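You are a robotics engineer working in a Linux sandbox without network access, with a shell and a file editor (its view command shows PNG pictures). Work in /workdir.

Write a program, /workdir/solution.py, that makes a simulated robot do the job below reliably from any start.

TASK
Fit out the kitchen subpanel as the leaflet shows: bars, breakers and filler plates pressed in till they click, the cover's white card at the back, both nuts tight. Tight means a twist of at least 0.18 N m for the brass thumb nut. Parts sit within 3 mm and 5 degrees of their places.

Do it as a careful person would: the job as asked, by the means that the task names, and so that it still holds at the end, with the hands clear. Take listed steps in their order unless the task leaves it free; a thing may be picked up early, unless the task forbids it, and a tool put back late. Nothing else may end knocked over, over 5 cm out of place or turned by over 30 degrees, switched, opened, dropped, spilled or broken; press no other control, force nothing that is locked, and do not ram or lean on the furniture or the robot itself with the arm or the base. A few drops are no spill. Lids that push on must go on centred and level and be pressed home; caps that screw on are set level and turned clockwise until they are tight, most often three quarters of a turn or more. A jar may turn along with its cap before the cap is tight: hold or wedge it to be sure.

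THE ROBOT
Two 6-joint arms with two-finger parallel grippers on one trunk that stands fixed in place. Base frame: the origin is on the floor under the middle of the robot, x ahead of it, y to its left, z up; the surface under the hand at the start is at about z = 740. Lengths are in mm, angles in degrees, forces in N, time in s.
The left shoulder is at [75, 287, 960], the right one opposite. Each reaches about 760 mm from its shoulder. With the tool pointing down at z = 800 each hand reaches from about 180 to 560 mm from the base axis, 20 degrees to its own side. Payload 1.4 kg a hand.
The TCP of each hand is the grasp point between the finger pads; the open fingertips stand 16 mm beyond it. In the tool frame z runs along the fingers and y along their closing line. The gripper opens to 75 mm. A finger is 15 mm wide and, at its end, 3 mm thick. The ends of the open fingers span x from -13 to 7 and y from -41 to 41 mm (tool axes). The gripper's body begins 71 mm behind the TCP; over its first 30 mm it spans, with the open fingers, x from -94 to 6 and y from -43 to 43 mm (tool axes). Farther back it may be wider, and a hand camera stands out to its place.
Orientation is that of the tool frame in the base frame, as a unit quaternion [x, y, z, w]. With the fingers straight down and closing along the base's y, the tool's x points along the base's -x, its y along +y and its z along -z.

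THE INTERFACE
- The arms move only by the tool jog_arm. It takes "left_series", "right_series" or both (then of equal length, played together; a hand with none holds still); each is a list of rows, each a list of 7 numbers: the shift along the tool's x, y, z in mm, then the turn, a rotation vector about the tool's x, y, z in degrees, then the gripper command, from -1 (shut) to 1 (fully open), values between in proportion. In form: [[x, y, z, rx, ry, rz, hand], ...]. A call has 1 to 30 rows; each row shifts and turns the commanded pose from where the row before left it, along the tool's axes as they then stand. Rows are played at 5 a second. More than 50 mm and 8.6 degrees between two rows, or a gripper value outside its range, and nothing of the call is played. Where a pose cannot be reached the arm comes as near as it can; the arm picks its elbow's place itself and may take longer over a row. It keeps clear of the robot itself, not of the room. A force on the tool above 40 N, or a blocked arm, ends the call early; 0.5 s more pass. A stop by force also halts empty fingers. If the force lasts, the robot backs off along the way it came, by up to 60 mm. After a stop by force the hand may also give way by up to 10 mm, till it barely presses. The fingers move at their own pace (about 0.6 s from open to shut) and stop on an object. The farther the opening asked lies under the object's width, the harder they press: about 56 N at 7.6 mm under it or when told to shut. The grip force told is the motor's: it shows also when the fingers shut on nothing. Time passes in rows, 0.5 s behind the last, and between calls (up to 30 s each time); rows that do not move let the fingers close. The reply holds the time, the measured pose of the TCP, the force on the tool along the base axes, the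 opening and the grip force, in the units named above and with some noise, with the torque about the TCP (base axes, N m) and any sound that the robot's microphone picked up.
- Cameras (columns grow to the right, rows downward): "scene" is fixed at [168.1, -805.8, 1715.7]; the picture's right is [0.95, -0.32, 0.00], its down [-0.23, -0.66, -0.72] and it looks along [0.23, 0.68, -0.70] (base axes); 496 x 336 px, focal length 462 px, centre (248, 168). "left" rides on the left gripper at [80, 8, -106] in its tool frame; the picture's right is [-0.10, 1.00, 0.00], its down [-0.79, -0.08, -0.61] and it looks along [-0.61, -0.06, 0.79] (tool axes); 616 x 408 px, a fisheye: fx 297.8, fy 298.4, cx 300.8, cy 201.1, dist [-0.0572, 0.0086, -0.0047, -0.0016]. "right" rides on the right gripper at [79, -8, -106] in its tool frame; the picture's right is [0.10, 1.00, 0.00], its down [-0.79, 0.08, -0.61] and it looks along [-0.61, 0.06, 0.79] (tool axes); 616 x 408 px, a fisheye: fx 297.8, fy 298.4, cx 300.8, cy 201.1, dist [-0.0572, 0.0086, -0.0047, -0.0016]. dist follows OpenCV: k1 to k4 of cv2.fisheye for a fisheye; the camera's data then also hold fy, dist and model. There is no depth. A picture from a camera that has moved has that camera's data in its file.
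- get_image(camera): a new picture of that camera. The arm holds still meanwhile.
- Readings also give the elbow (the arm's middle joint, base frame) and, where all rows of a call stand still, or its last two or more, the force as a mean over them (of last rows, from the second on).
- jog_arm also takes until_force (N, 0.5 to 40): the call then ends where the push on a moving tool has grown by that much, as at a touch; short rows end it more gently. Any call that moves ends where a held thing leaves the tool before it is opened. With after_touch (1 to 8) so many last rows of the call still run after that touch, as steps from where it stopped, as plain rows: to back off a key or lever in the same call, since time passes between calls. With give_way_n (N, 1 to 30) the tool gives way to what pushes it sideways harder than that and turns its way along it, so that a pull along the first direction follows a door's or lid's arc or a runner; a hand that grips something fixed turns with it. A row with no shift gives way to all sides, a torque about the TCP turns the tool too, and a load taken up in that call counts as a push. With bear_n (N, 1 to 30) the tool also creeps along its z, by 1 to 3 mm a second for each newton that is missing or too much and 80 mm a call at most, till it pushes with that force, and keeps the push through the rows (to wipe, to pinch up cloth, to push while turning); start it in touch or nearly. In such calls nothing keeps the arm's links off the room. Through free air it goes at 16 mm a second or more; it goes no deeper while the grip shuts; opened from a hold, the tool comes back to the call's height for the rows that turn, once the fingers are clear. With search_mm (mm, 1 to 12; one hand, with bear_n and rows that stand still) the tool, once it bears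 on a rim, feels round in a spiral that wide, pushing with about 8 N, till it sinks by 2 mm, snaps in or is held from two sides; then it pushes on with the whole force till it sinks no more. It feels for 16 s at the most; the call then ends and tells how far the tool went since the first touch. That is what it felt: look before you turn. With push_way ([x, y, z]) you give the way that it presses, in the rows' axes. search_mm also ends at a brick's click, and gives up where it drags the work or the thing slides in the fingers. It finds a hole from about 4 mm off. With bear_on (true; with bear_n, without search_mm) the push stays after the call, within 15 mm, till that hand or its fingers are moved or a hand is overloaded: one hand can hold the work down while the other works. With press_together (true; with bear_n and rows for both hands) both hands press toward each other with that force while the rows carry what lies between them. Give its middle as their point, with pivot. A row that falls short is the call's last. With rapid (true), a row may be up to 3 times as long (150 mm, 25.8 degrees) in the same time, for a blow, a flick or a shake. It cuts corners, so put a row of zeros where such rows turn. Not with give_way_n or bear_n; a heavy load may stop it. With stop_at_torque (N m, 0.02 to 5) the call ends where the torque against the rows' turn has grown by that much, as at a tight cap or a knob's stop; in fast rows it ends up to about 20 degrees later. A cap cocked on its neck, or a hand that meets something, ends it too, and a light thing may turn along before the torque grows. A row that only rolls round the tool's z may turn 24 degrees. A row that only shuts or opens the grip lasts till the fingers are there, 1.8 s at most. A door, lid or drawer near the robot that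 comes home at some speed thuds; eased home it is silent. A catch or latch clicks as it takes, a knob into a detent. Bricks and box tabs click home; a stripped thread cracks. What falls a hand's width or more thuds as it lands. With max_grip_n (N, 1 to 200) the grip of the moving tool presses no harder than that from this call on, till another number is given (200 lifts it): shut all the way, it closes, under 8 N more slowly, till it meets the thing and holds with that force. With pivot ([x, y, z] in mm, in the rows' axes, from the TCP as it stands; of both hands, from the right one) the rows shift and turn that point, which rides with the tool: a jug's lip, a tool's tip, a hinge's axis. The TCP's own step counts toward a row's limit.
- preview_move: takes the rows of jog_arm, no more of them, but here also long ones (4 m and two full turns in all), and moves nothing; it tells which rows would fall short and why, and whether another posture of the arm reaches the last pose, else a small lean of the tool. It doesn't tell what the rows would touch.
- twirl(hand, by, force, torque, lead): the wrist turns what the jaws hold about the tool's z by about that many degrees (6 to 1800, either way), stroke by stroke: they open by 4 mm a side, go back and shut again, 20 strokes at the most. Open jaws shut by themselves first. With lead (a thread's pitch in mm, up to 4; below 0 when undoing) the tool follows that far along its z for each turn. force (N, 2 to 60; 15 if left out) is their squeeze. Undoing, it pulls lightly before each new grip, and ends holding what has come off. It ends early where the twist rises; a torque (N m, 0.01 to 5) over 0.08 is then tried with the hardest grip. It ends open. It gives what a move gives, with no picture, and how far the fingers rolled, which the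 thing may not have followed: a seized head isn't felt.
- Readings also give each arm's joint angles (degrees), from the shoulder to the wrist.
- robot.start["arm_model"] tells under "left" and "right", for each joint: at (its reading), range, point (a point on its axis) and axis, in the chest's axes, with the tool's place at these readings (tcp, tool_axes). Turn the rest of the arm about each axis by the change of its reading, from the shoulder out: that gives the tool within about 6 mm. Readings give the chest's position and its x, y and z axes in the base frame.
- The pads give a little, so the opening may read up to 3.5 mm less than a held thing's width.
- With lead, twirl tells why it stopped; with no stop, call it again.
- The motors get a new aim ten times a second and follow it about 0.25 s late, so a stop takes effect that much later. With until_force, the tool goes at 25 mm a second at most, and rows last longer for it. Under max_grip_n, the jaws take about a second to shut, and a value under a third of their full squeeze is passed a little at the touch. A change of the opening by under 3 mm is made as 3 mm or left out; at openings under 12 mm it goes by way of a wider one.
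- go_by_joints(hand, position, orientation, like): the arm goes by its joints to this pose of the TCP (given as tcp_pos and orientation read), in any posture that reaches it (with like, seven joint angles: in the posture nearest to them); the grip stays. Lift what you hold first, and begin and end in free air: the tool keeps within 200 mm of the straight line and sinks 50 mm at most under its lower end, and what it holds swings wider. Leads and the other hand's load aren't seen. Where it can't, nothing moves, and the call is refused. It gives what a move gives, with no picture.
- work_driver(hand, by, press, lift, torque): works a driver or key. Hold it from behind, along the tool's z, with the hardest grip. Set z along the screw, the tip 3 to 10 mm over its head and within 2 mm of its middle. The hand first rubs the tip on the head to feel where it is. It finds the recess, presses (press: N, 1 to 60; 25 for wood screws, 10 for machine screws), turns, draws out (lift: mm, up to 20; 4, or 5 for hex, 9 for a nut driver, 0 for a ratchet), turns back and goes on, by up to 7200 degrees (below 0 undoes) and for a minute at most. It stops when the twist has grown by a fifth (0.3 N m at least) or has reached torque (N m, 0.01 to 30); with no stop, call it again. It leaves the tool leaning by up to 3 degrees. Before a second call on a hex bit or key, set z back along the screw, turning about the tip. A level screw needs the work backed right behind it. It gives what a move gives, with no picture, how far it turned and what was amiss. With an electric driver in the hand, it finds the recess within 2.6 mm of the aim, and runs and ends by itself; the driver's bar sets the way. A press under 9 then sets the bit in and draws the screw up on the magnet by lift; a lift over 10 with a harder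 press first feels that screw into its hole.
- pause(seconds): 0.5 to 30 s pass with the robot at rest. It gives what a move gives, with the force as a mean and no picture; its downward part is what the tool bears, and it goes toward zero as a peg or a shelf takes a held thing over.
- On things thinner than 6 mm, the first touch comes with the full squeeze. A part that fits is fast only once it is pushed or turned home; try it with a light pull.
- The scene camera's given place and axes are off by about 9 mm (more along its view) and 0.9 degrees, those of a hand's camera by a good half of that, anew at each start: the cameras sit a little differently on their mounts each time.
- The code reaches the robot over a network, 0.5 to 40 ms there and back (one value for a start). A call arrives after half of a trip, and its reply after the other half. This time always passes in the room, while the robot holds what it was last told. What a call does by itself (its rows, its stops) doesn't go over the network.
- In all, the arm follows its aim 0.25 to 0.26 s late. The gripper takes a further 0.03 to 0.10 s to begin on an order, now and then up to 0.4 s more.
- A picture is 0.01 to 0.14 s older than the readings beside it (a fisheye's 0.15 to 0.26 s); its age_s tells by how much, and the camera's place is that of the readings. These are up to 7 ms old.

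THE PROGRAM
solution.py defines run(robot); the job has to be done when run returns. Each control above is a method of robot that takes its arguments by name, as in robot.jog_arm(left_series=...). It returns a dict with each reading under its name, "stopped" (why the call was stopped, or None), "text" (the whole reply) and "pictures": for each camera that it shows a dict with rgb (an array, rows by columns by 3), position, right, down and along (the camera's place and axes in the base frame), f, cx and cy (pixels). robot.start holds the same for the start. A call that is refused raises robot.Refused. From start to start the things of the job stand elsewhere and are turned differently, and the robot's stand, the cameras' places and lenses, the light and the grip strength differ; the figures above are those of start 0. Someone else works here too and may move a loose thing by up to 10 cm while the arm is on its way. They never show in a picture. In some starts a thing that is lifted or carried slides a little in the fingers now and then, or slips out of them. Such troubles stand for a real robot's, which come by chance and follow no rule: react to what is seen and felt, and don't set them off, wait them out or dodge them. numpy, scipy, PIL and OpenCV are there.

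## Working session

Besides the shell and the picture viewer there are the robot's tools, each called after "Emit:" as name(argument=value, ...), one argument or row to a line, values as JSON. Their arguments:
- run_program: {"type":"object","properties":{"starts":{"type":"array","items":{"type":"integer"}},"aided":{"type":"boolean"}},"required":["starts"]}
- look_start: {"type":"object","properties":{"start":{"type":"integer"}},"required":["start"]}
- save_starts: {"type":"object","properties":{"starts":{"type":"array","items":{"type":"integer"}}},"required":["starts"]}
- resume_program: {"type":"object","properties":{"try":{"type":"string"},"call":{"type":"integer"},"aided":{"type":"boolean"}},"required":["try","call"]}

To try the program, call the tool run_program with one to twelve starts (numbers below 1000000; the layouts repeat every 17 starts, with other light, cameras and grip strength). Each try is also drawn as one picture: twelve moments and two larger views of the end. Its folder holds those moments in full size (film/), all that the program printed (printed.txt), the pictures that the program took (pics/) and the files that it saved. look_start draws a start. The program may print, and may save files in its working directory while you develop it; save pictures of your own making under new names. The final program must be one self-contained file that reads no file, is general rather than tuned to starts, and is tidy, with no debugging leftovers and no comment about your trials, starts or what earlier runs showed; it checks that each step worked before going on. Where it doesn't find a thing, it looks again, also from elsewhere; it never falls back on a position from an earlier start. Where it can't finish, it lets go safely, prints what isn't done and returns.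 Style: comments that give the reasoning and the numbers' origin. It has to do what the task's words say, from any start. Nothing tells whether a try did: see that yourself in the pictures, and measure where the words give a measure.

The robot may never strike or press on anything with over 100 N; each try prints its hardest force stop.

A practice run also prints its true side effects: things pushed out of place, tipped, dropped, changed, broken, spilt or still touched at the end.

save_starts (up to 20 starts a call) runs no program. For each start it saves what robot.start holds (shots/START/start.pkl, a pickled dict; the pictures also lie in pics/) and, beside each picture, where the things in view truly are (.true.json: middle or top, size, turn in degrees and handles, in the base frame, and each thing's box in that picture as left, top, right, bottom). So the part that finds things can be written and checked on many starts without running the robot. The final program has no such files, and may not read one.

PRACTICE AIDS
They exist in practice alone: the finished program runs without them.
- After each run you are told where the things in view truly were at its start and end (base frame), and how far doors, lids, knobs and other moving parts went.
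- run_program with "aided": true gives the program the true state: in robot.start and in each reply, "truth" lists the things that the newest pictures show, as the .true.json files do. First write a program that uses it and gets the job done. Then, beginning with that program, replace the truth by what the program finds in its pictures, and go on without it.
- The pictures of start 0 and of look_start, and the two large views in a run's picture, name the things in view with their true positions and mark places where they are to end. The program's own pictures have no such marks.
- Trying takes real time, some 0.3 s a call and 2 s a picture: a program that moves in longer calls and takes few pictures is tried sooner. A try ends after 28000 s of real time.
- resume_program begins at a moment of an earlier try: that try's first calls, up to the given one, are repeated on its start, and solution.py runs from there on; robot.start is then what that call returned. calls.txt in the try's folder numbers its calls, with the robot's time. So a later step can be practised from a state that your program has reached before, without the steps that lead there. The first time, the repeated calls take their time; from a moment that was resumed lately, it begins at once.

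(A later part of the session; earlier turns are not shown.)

```bash
cd /workdir; cat src/85_handle.py src/90_job.py
```

```text
# ---------------------------------------------------------------------------------------------
# Moving about, looking for things, taking and leaving them
# ---------------------------------------------------------------------------------------------

CRUISE = 850.0  # the lowest point of hand and load travels this high; the tallest parts stand up to 822
# The left hand's views of the bench, mirrored for the right: heading and distance from the shoulder, roll, lean.
SURVEY = [(-45, 330, 0, 5), (-35, 370, 80, 20), (-20, 420, 0, -20), (-10, 300, 0, 5), (-15, 370, -80, 20),
          (20, 370, 80, 20), (30, 330, 0, 5)]


def posture(arm, direction, distance, roll=0, lean=0, height=0):
    side = SIDES[arm.side]
    return arm.base @ turn(Z, side * direction) @ shift(distance, 0, height) @ turn(Z, side * roll) @ turn(Y, lean) @ DOWN


class Handler(World):
    def __init__(self, robot):
        super().__init__(robot)
        self.active = set(self.arms.values())  # the arms that are not parked

    # ----- free moves

    def raised(self, arm, tool):
        return shift(z=max(CRUISE - carry(tool, arm.outline())[:, Z].min(), 0)) @ tool

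    def rise(self, arm):
        top = self.raised(arm, arm.pose)
        if top[Z, 3] > arm.pose[Z, 3] + 12:
            arm.line(top)

    def swing(self, arm, tool):
        """Go up, and over to above this pose, by the first of ever wider detours that is clear."""
        self.rise(arm)
        terrain, outline = Terrain([thing for thing in self.found() if thing.root is not arm.held]), arm.outline()[::3]
        ends, routes = [arm.pose, self.raised(arm, tool)], []
        for up, back in ((0, 0), (50, 0), (40, 70), (100, 70), (60, 140), (60, -60)):
            vias = [shift(*back * unit(arm.base[:2, 3] - end[:2, 3]), up) @ end for end in ends if up]
            angles = arm.swing_angles(vias + ends[1:], 25 if arm.held is self.cover else 44)
            clear = terrain.clearance(carry(arm.rough_poses(angles), outline), terrain.WIDE)
            routes.append((min(clear.min() - min(clear[0], clear[-1], 20) + 5, 0), angles))
            if routes[-1][0] == 0:
                break
        path = tool_pose(arm.base, max(routes, key=lambda route: route[0])[1])
        arm.play([*path[1:], path[-1]])

    def park(self, arm):
        if arm in self.active:
            self.swing(arm, posture(arm, 30, 260))
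            self.active.discard(arm)

    def travel(self, arm, tool):
        for other in self.active - {arm}:
            self.park(other)
        self.active.add(arm)
        self.swing(arm, tool)

    # ----- finding things

    def tour(self, arm, scatter=0.0):
        views, random = [], np.random.default_rng(round(10 * scatter))
        for values in SURVEY[:: -1 if arm not in self.active else 1]:
            self.travel(arm, posture(arm, *values + scatter * random.uniform(-1, 1, 4) * (10, 30, 25, 10), -40 * scatter))
            views.append(arm.picture())
        return views

    def survey(self):
        """Look over the whole bench with both hands, and again from other places while anything is missing."""
        for scatter in (0, 0.7, 1):
            views = []
            for arm in self.arms.values():
                if not arm.held:
                    views += self.tour(arm, scatter)
                    if arm.mount is arm.given_mount:
                        arm.find_mount(views[-4:])
            if self.enclosure.local is None:
                self.locate_first(views)
            for thing in self.things:
                if thing in self.lost and self.enclosure.local is not None:
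                    self.find_in(thing, views)
            if not self.lost - {self.carrier, *self.named("leaflet")} and (scatter or not self.lost):
                return

    def find_in(self, thing, views):
        if thing is self.carrier and self.locate_carrier(views):
            return True
        floors = (0, BOARD) if thing.local is None else (0, BOARD, BOARD, RIM)  # what was dropped may lie on the panel
        return self.locate(thing, views, TABLE + np.array(floors))

    def views_of(self, point, arm):
        """Three views of a place from about 300 mm. A loaded hand keeps its bearing, so as not to swing the load."""
        views, out = [], point - arm.base[:3, 3]
        if arm.held:
            tools = [turn(Z, angle) @ inverse(arm.base) @ self.raised(arm, arm.pose) for angle in (0, 10, -10)]
            tools = [shift(z=50) @ arm.base @ tool for tool in tools]
        else:
            lean = np.clip((np.linalg.norm(out[:2]) - 480) / 7, 0, 30)
            tools = turn(Z, heading(out)) @ turn(Y, -lean) @ turn(Z, [-60, 0, 60]) @ DOWN
            tools = shift(*point[:2], TABLE) @ tools @ shift(40, 0, -180)
        for tool in tools:
            self.travel(arm, tool)
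            self.look(arm)
            views.append(self.view)
        return views

    def nearest_arm(self, point):
        return min(self.arms.values(), key=lambda arm: (not arm.held, np.linalg.norm(point - arm.base[:3, 3])))

    def recover(self):
        """Find what is lost: near where it was last, else anywhere on the bench."""
        for thing in self.things:
            if thing in self.lost and thing.local is not None:
                views = self.views_of(thing.middle, self.nearest_arm(thing.middle))
                for lost in [other for other in self.things if other in self.lost and other.local is not None]:
                    self.find_in(lost, views)
        if self.lost - {self.carrier, *self.named("leaflet")}:
            self.survey()

    def check(self, arm):
        """Look, and give up the present step if anything has moved."""
        before = set(self.lost)
        fits = self.look(arm)
        if arm.held in self.lost and not self.reconsider(arm.held):
            self.lost.discard(arm.held)  # the fingers tell that it is still there
        if self.lost - before:
            raise Setback("not in its place: " + ", ".join(thing.name for thing in self.lost - before))
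        return fits

    # ----- taking and leaving

    def descend(self, arm, tool):
        """From above down to the pose that this function gives for a height of 0, looking on the way."""
        arm.line(tool(24))
        self.check(arm)
        arm.line(tool(4))
        arm.line(tool(0))
        if arm.home_in(tool(0), 1.6, 2) > 4.5:
            raise Setback("the hand didn't get down")

    def take(self, thing, hop):
        """Pick the thing up. Gives False, with nothing touched, if a close look shows that the plan has to change."""
        arm, planned = hop.arm, thing.pose
        arm.set_opening(hop.opening, wait=False)
        self.travel(arm, planned @ hop.approach)
        if not thing.kind.large:
            self.belief.loosen(thing, spread(1.5, 3))
        self.look(arm)
        if not thing.kind.large:
            self.reconsider(thing)
            self.settle(thing)
        if self.lost & set(self.known) or np.greater(gap(planned @ hop.approach, thing.pose @ hop.approach), (6, 8)).any():
            return False
        self.descend(arm, lambda height: shift(z=height) @ thing.pose @ hop.approach)
        # Closing, the pads centre the part and lay it along them; in their own plane it stays as it was.
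        step = step_of(inverse(arm.pose) @ thing.pose @ hop.grasp, (0, 0, 10)) * (1, 0, 1, 0, 1, 0)
        skew = gap(hop.grasp, hop.approach)[1]
        arm.set_opening(0)
        if arm.opening < 4 or abs(arm.opening + 0.7 - hop.width) > 3 + skew:
            self.belief.loosen(thing, spread(3, 5))
            arm.set_opening(hop.opening)
            raise Setback(f"the fingers didn't close on the {thing.name} as expected")
        arm.held = thing
        thing.put(nudge(step, (0, 0, 10)) @ inverse(hop.grasp), arm, spread(1.5 + skew / 6, 2.5 + skew / 4))
        self.rise(arm)
        self.check(arm)
        if skew > 5:
            self.reconsider(thing)
        return True

    def let_go(self, arm, parent=None):
        thing, arm.held = arm.held, None
        thing.hand_over(parent, spread(1, np.degrees(1.5 / thing.shape.radius)))
        arm.set_opening(arm.opening + GAPE)

    def set_down(self, arm, spot):
        thing = arm.held
        self.travel(arm, spot @ inverse(thing.local))
        self.check(arm)
        self.descend(arm, lambda height: shift(z=height) @ spot @ inverse(thing.local))
        self.let_go(arm)
        arm.line(arm.pose @ shift(z=-20))
        self.rise(arm)
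        self.look(arm)
        if thing in self.lost and not thing.kind.large:
            self.reconsider(thing)
        self.settle(thing)

    @property
    def known(self):
        return [thing for thing in self.things if thing.local is not None]


# ---------------------------------------------------------------------------------------------
# The job
# ---------------------------------------------------------------------------------------------

# A part's place in the enclosure's frame, and heights over it (mm): where the part is clear of its
# neighbours, where it is clear of its own pins, stab or studs, and where it rests once it has found
# them. aside is how far along x it keeps away from its neighbour on the way down.
Seat = collections.namedtuple("Seat", "name pose clear hover rests clicks aside", defaults=[0])
COVER_TOP = RIM + 2.5
BREAKER_SLOTS = {1.5: "black", 3: "red", 4: "red", 5: "yellow", 7: "blue", 8: "green", 9: "blue"}  # as the leaflet shows
FILLER_SLOTS = (6, 10)
NUT_RESTS = 5.5  # height at which a nut meets its stud's thread, whose pitch is 1 mm


def seats(way):
    """The leaflet's steps in order; way (1 or -1) is the direction in which the row of breakers grows."""
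    def slot(number, height):
        return shift((number - 5.5) * SLOT_PITCH, 0, height)

    return [
        Seat("neutral bar", shift(0, 66, 4), 26, 11, 1.3, True),
        Seat("ground bar", shift(0, -66, 4), 26, 11, 1.3, True),
        *[Seat(BREAKER_SLOTS[number] + " breaker", slot(number, 8.5), 68, 14, 1.3, True, 4 * way)
          for number in sorted(BREAKER_SLOTS)[::way]],
        Seat("cover", shift(z=RIM), 34, 20, 0, False),
        *[Seat("nut", shift(*k * STUD, COVER_TOP), 30, 17, NUT_RESTS, False) for k in (-1, 1)],
        *[Seat("filler", slot(number, COVER_TOP - 7), 22, 10, 1.3, True) for number in FILLER_SLOTS],
    ]


class Fitter(Handler):
    def offset(self, thing, place):
        """How far a part's middle is to the side of and above where it would be at a place in the enclosure."""
        off = carry(inverse(self.enclosure.pose) @ thing.pose, thing.shape.middle) - carry(place, thing.shape.middle)
        return np.linalg.norm(off[:2]), off[Z]

    def insert(self, arm, seat, place):
        """Set the held part on its seat. A light push lets its lead-in find the way; only then comes the firm one."""
        thing = arm.held

        def tool(height, aside=0):
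            return self.enclosure.pose @ shift(aside, 0, height) @ place @ inverse(thing.local)

        self.travel(arm, tool(seat.clear, seat.aside))
        self.check(arm)
        arm.line(tool(seat.clear, seat.aside))
        self.check(arm)
        if seat.aside:
            arm.home_in(tool(seat.clear, seat.aside), 2.5)
            arm.line(tool(seat.hover + 4, seat.aside))
            self.check(arm)
        arm.clicked = False
        for force in (26, 26, 30, 30, 30):
            for _ in range(4):
                arm.line(tool(seat.hover))
                self.check(arm)
                if self.offset(thing, place)[0] < 1.1 and gap(arm.pose, tool(seat.hover))[1] < 1.5:
                    break
            arm.bear(5, 1.8)
            self.belief.loosen(self.enclosure, spread([0.3, 0.3, 0], [0, 0, 0.15]))
            self.check(arm)
            aside, height = self.offset(thing, place)
            caught = aside < 2.2 and height < seat.rests + 1.8
            if caught and seat.clicks and not arm.clicked:
                arm.bear(force, 2.4)
                self.belief.loosen(self.enclosure, spread([1, 1, 0], [0, 0, 0.5]))
                arm.bear(1, 2)
            else:
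                arm.bear(1, 1.2)
            if arm.clicked if seat.clicks else caught:
                self.let_go(arm, self.enclosure)
                thing.put(place @ shift(z=0 if seat.clicks else seat.rests), self.enclosure, spread(0.6, np.degrees(0.7 / thing.shape.radius)))
                return
            arm.line(shift(z=seat.hover - height) @ arm.pose)
        raise Setback(f"the {thing.name} doesn't go home")

    def longest_stroke(self, nut):
        """The arm, and the tool's poses round a nut (in the enclosure's frame), that turn it the farthest clockwise."""
        terrain, yaws, options = Terrain(self.found(nut)), np.arange(360, 0, -7.5), []
        table = grasps("nut")
        for grasp in table.pose[(table.family == 0) & (table.pose[:, Z, Z] < -0.6)]:
            tools = shift(*nut.local[:2, 3], COVER_TOP) @ turn(Z, yaws) @ grasp
            free = terrain.crowding(self.enclosure.pose @ tools, np.full(len(yaws), 25.2), np.full(len(yaws), 25.2 + GAPE), 3) < np.inf
            for arm in self.arms.values():
                fine = free & (strain(arm, self.enclosure.pose @ tools, NUT_RESTS, 2.5) < np.inf)
                runs = np.cumprod([np.roll(fine, -k) for k in range(len(yaws) - 1)], 0).sum(0)
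                options.append((runs.max() + 10 * -grasp[Z, Z] - grasp[Z, 3] / 3, arm, np.roll(tools, -runs.argmax(), 0)[:runs.max()]))
        _, arm, tools = max(options, key=lambda option: option[0] if len(option[2]) > 3 else -99)
        if len(tools) <= 3:
            raise Setback("a stud is out of reach")
        return arm, tools[:28]

    def tighten(self, nut):
        """Turn it stroke by stroke till it is down on the cover and the twist has grown to 0.3 N m."""
        arm, stroke = self.longest_stroke(nut)

        def tools(lift=0):
            return list(self.enclosure.pose @ shift(z=lift + max(nut.local[Z, 3] - COVER_TOP, 0)) @ stroke)

        arm.set_opening(25 + GAPE, wait=False)
        self.travel(arm, tools()[0])
        self.check(arm)
        self.descend(arm, lambda height: tools(height)[0])
        degrees, spare = 7.5 * (len(stroke) - 1), 500
        for _ in range(int(3600 / degrees) + 4):
            arm.set_opening(0)
            if abs(arm.opening - 24.7) > 3:
                arm.set_opening(25 + GAPE)
                raise Setback("the fingers didn't close on the nut as expected")
            stopped = not arm.follow(tools()[1:], stop_at_torque=0.3)
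            arm.set_opening(25 + GAPE)
            reached = np.argmin([gap(arm.pose, tool)[1] for tool in tools()])
            nut.local = shift(z=-min(7.5 * reached / 360, max(nut.local[Z, 3] - COVER_TOP, 0))) @ nut.local
            self.belief.loosen(nut, spread([0, 0, 0.3], 0))
            self.check(arm)
            if nut.local[Z, 3] < COVER_TOP + 0.9:
                spare -= degrees
                if stopped and spare < 0:
                    return
            arm.follow(tools()[reached::-1])
            arm.home_in(tools()[0], 2, 1)
        raise Setback("the nut doesn't get tight")

    def bring(self, thing, seat, failures):
        """One hop toward the seat. Tells whether the part is in."""
        router = Router(self, thing, failures)
        hop = router.first_hop(self.enclosure.pose @ seat.pose @ thing.kind.sameness, seat.clear - 10)
        if hop is None and thing.name.endswith("bar") and thing.pose[Z, Z] < 0.5:
            hop = router.righting_hop()
        if hop is None:
            raise Setback(f"no way to get the {thing.name} to its place")
        if thing.parent is None:
            failures[hop.arm, hop.family] += 1
            self.take(thing, hop)
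            failures[hop.arm, hop.family] -= 1
        elif hop.final:
            places = seat.pose @ thing.kind.sameness
            self.insert(hop.arm, seat, min(places, key=lambda place: gap(self.enclosure.pose @ place, hop.target)[1]))
        else:
            self.set_down(hop.arm, hop.target)

    def install(self, seat):
        """Tells whether the seat got its part."""
        failures, setbacks, thing = collections.Counter(), 0, None
        for _ in range(24):
            try:
                if self.lost & set(self.known):
                    self.recover()
                loose = [thing for thing in self.named(seat.name) if thing.parent is None and thing not in self.lost]
                if thing is None or thing in self.lost:
                    thing = min(loose, key=lambda thing: np.linalg.norm(thing.middle - self.enclosure.middle), default=None)
                if thing is None or self.enclosure in self.lost:
                    return False
                if thing.parent is not self.enclosure:
                    self.bring(thing, seat, failures)
                if thing.parent is self.enclosure:
                    if seat.name == "nut":
                        self.tighten(thing)
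                    return True
            except Setback as setback:
                print(f"{seat.name}: {setback}")
                setbacks += 1
                for arm in self.arms.values():
                    if arm.held and arm.opening < 4:
                        self.lost.add(arm.held)
                        self.let_go(arm)
                if setbacks > 7:
                    break
        return False

    def work(self):
        """Gives the names of the parts that are not in."""
        self.survey()
        if self.enclosure in self.lost:
            return [seat.name for seat in seats(1)]
        outward = self.enclosure.middle - self.nearest_arm(self.enclosure.middle).base[:3, 3]
        steps = seats(1 if outward[:2] @ self.enclosure.pose[:2, X] > 0 else -1)
        while steps and self.install(steps[0]):
            steps.pop(0)
        return [seat.name for seat in steps]


def run(robot):
    fitter = Fitter(robot)
    missing = fitter.work()
    for arm in fitter.arms.values():
        fitter.park(arm)
    print("Not done: " + ", ".join(missing) if missing else "The subpanel is fitted out.")
```

```bash
cd /workdir; cat tools/dev.py tools/trace.py tools/rp.py tools/mk.sh tools/mkd.sh tools/x9.py tools/x10.py
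```

```text
import sys,os,pickle,time,traceback,resource
sys.path.insert(0,'/workdir/tools')
np.set_printoptions(precision=1,suppress=True,linewidth=190)
TN={'subpanel enclosure':'enclosure','subpanel cover':'cover','breaker carrier':'carrier','black double breaker':'black breaker','white neutral bar':'neutral bar','green ground bar':'ground bar','white filler plate':'filler','brass thumb nut':'nut'}
def tname(n): return TN.get(n,n.replace(' single',''))
_log=None
def log(*a):
    global _log
    if _log is None: _log=open('log.txt','a')
    print(*a,file=_log,flush=True)
def draw(w,view,z=2,things=None,fits=None):
    im=cv2.resize(view.image[...,::-1],None,fx=z,fy=z,interpolation=cv2.INTER_CUBIC)
    im=(255*(np.clip(im,0,255)/255.)**.8).astype(np.uint8);cam=inverse(view.pose)
    B={t:Body(t.shape,cam@t.pose) for t in w.found()}
    for t in things or w.found():
        e=Edges(view,B[t],[b for o,b in B.items() if o is not t]+view.fingers(),3000)
        for x,y in np.rint((e.pixels+.5)*z-.5).astype(int): im[y:y+(z+1)//2,x:x+(z+1)//2]=(255,0,255)
    return im
def s6(T,about=(0,0,0)):
    d=step_of(T,np.array(about,float));d[3:]*=57.3;return d
def tl(T): return np.degrees(np.arccos(np.clip(-T[2,2],-1,1)))
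# ---- dev tracing, checkpoints
class Counted:
    truth=None
    def __init__(s,robot): s.r,s.n,s.start,s.Refused,s.last,s.pics=robot,0,robot.start,robot.Refused,robot.start,0
    def __getattr__(s,k):
        if k.startswith('_') or k=='r': raise AttributeError(k)
        def call(**kw):
            s.n+=1;rep=getattr(s.r,k)(**kw)
            if rep.get('truth'): s.truth=rep['truth']
            if k!='get_image':
                s.last=rep;x=[l for l in rep['text'].split('\n') if 'heard' in l or 'short' in l or 'reach' in l]
                if x or rep['stopped']: log('      ! %d'%s.n,rep['stopped'] or '',' '.join(x)[:200])
            return rep
        return call
def _ids():
    d={id(k):('KINDS[%r]'%n) for n,k in KINDS.items()};d.update({id(k.shape):('KINDS[%r].shape'%n) for n,k in KINDS.items()});return d
class _P(pickle.Pickler):
    def persistent_id(s,o):
        if isinstance(o,Counted): return 'robot'
        if isinstance(o,View): return 'None'
        if id(o) in s.ids: return s.ids[id(o)]
        if isinstance(o,type) and globals().get(o.__name__) is o and o.__module__==__name__: return o.__name__
def checkpoint(w,tag):
    with open('ck_%04d_%s.pkl'%(w.robot.n,tag.replace(' ','')),'wb') as f: p=_P(f);p.ids=_ids();p.dump(w)
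def restore(path,robot):
    class U(pickle.Unpickler):
        def persistent_load(s,i): return robot if i=='robot' else eval(i)
    if robot: robot.n=int(path.split('ck_')[1].split('_')[0])
    return U(open(path,'rb')).load()
W=[None]
def stamp(): r=W[0].robot;return '[%d t%.0f c%.0f]'%(r.n,r.last['t'],time.process_time())
def wrap(cls,name,pre=None,post=None):
    f=getattr(cls,name)
    def g(s,*a,**k):
        x=pre(s,*a,**k) if pre else None
        r=f(s,*a,**k)
        if post: post(s,x,r,*a,**k)
        return r
    setattr(cls,name,g)
def force(a): return np.array(a.robot.last[a.side+'_ft_force'])
PLACE=[None]
def post_look(w,x,f,arm):
    s=' '.join('%s:%d/%d'%(th.name[:3],100*q.match,q.size) for th,q in f.items() if q.size>15 and (q.match<.5 or th is arm.held or th is w.enclosure))
    h=''
    if arm.held: h='hand'+str(s6(x[1]@arm.held.local@shift(*arm.held.shape.middle)))
    if arm.held and PLACE[0] is not None: h+=' rel'+str(s6(inverse(w.enclosure.pose@PLACE[0])@arm.held.pose,arm.held.shape.middle))+' F'+str(force(arm).round())
    tr=w.robot.truth
    if tr and arm.held and PLACE[0] is not None:
        tr=tr['things'] if isinstance(tr,dict) else tr
        e=[t for t in tr if tname(t['name'])=='enclosure'];c=[t for t in tr if tname(t['name'])==arm.held.name]
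        if e and c:
            E=shift(*e[0]['centre'][:2],740)@turn(Z,e[0]['yaw']);c=min(c,key=lambda t:np.linalg.norm(t['centre']-arm.held.middle))
            h+=' TRUE'+str(carry(inverse(E),np.array(c['centre']))-carry(PLACE[0],arm.held.shape.middle))+' %s/%s'%((c['yaw']-e[0]['yaw']+90)%180-90,c['tilt'])
    log('    look %d'%w.robot.n,arm.side[0],'d%.1f/%.1f'%gap(x[0],arm.pose),s[:100],h)
    if DRAW: cv2.imwrite('o%04d.jpg'%w.robot.n,draw(w,w.view))
    else: cv2.imwrite('o%04d.jpg'%w.robot.n,w.view.image[...,::-1])
DRAW=os.path.exists('/workdir/v/DRAW')
wrap(World,'look',lambda w,arm:(arm.pose,arm.held and inverse(arm.held.local@shift(*arm.held.shape.middle))),post_look)
def where(t): return '%s %s yaw%.0f tilt%.0f'%(t.name,t.middle.round(),heading(t.pose[:3,0]),180-tl(t.pose)) if t.local is not None else t.name+' ?'
wrap(World,'choose',None,lambda w,x,r,th,*a:log('   choose',r,where(th)))
wrap(World,'follow',None,lambda w,x,r,th:r and log('    follow',th.name))
wrap(World,'reconsider',lambda w,th:th.pose,lambda w,x,r,th:(gap(x,th.pose)[0]>0 or not r) and log('    reconsider',r,where(th),'by %.0f/%.0f'%gap(x,th.pose,th.shape.middle)))
wrap(Router,'first_hop',lambda r,*a:time.process_time(),lambda r,x,h,*a:log('  plan %.1fs'%(time.process_time()-x),where(r.thing),h and '%s fam%d tilt%.0f>%.0f skew%.0f %s'%(h.arm.side,h.family,tl(r.thing.pose@h.approach),tl(h.target@h.grasp),gap(h.grasp,h.approach)[1],'FINAL' if h.final else str(h.target[:3,3].round())+' up%.1f'%h.target[2,2])))
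wrap(Handler,'take',lambda w,th,h:log('  take',stamp()),lambda w,x,r,th,h:log('  took',r,'w%.1f/%.1f'%(h.arm.opening,h.width),r and s6(th.local@h.grasp,(0,0,10))))
wrap(Handler,'descend',None,lambda w,x,r,arm,tool:log('    down',s6(inverse(tool(0))@arm.pose),force(arm).round()))
wrap(Handler,'set_down',lambda w,a,s:(log('  set_down',stamp()),a.held)[1],lambda w,x,r,a,s:log('  lies',where(x),s6(inverse(s)@x.pose,x.shape.middle)))
wrap(Handler,'recover',lambda w:(log(' RECOVER',stamp(),[t.name for t in w.lost]),checkpoint(w,'lost')))
wrap(Handler,'survey',lambda w:log(' SURVEY',stamp()),lambda w,x,r:log(' surveyed',stamp(),[t.name for t in w.lost],[a.errors[:6] for a in w.arms.values()]))
wrap(Arm,'bear',None,lambda a,x,r,f,s:f>6 and log('    bear',f,force(a).round(),a.clicked))
_ins=Fitter.insert
def ins(w,arm,seat,place):
    log('  insert',stamp(),'tilt%.0f'%tl(w.enclosure.pose@place@inverse(arm.held.local)));checkpoint(w,'held');PLACE[0]=place
    try: return _ins(w,arm,seat,place)
    finally: PLACE[0]=None
Fitter.insert=ins
wrap(Fitter,'install',lambda w,s:(log('INSTALL',s.name,stamp(),'%dMB'%(resource.getrusage(0).ru_maxrss/1024)),checkpoint(w,s.name)),lambda w,x,r,s:r or log('FAILED',s.name))
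wrap(Fitter,'longest_stroke',lambda w,n:checkpoint(w,'turn'),lambda w,x,r,n:log('  stroke',r[0].side,len(r[1]),'tilt%.0f z%.1f'%(tl(r[1][0]),r[1][0][2,3]-COVER_TOP)))
_fol=Arm.follow
def fol(a,poses,*x,**k):
    r=_fol(a,poses,*x,**k)
    if 'stop_at_torque' in k:
        n=min(W[0].named('nut'),key=lambda t:np.linalg.norm(t.middle-a.pose[:3,3]))
        log('    turned',r,'h%.1f'%(n.local[2,3]-COVER_TOP),'left %.0f'%gap(a.pose,poses[-1])[1],'off',(a.pose-poses[-1])[:3,3],force(a).round(),'Tz%.2f'%a.robot.last[a.side+'_torque'][2],a.opening)
    return r
Arm.follow=fol
_si=Setback.__init__
def si(s,m): log(' SETBACK',stamp(),m);_si(s,m)
Setback.__init__=si
_run=run;_init=Fitter.__init__
def init(w,robot):
    if RESUME:
        old=restore(RESUME,robot);w.__dict__.update(old.__dict__)
    else: _init(w,robot)
    W[0]=w
Fitter.__init__=init
RESUME=None
def run(robot):
    try: _run(Counted(robot));log('END',stamp())
    except Exception: log(traceback.format_exc());raise
# replay helpers: rp(run, call) -> world before that look, with a robot that returns that picture
import glob,pickle,os,sys,json
os.system('/workdir/tools/mk.sh');exec(open('/workdir/tools/sol.py').read());exec(open('/workdir/tools/dev.py').read())
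_t=open('/workdir/tools/trace.py').read();exec(_t[:_t.index('W=[None]')])
log=print
def pic(run,n):
    calls=[int(l.split()[0]) for l in open('/workdir/runs/%s/calls.txt'%run) if 'get_image' in l]
    f=sorted([f for f in glob.glob('/workdir/runs/%s/pics/*.json'%run) if '/000_' not in f],key=lambda f:int(f.split('/')[-1].split('_')[0]))[calls.index(n)];p=json.load(open(f));p['rgb']=cv2.imread(f[:-4]+'png')[...,::-1].copy()
    return f.split('_')[-1][:-5],p
class Fake:
    def __init__(s,run): s.run,s.n=run,0
    def get_image(s,camera): 
        side,p=pic(s.run,s.k);return {'pictures':{side:p}}
def rp(run,n,ck=None):
    r=Fake(run);f=glob.glob('/workdir/runs/%s/ck_%04d_%s*.pkl'%(run,ck or n-1,'' if ck else 'look'))[0];w=restore(f,r);r.k=n
    return w,w.arms[pic(run,n)[0]]
def show(fits): return ' '.join('%s:%d/%d'%(th.name[:3],100*q.match,q.size) for th,q in fits.items() if q.size>10)
#!/bin/bash
# concatenates the source modules into tools/sol.py
cat /workdir/src/[0-9]*.py > /workdir/tools/sol.py
#!/bin/bash
# solution.py = modules + dev tracing (+ extra files)
/workdir/tools/mk.sh; cat /workdir/tools/sol.py /workdir/tools/dev.py /workdir/tools/trace.py "$@" > /workdir/solution.py; python3 -c "exec(open('/workdir/solution.py').read())"

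RESUME='/workdir/runs/021_start5/ck_0068_held.pkl'
def _run(robot):
    w=Fitter(robot);arm=w.arms['right'];seat=seats(1)[0];thing=arm.held;place=seat.pose
    place=min(seat.pose@thing.kind.sameness,key=lambda p:gap(w.enclosure.pose@p,thing.pose)[1]);PLACE[0]=place
    tool=lambda h: w.enclosure.pose@shift(0,0,h)@place@inverse(thing.local)
    w.travel(arm,tool(26));w.look(arm);arm.line(tool(26));w.look(arm)
    for k in range(3): arm.line(tool(11));w.look(arm)
    arm.bear(5,1.8);w.look(arm)
    r=robot.jog_arm(right_series=[[0,0,0,0,0,0,-1]]*5,bear_n=22,search_mm=5,push_way=(-arm.pose[Z,:3]).tolist());arm.take_reading(r);log(r['text'][:900]);w.look(arm)
    arm.bear(1,2);w.look(arm);arm.set_opening(30);arm.held=None;arm.line(shift(z=80)@arm.pose);w.look(arm)

def _run(robot):
    w=Fitter(robot);rng=np.random.default_rng(1);out=[]
    for arm in w.arms.values():
        cmd=[arm.read.copy()];s=SIDES[arm.side]
        def go(path,tag):
            a=arm.read;c0=cmd[0];rows=[]
            for b in path:
                st=step_of(inverse(cmd[0])@b);rows.append([*st[:3].tolist(),*np.degrees(st[3:]).tolist(),0.]);cmd[0]=b
            r=robot.jog_arm(**{arm.side+'_series':rows});arm.take_reading(r)
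            out.append((arm.side,tag,c0,cmd[0],a,arm.read,r[arm.side+'_ft_force'],r['t'],r['stopped']))
        for P in(posture(arm,-15,340,0,0,-70),posture(arm,-5,450,40*0,-10,-70),posture(arm,10,380,70,20,-60)):
            go(between(cmd[0],P,30,6)+[P],'big')
            for k in range(24):
                T=P@nudge(rng.normal(0,[2.5]*3+[.008]*3));go([T,T],'small')
            for k in range(8):
                U=shift(0,0,15)@P;go([U,U],'up');go([P,P],'down')
            for k in range(6):
                q=joint_angles(arm.base,P);U=tool_pose(arm.base,q+[1.5,-1.5,-1.5,2,2,2]);go([U,P,P],'loop')
        U=posture(arm,30,260);go(between(cmd[0],U,30,6),'big')
    pickle.dump(out,open('fr.pkl','wb'))
```

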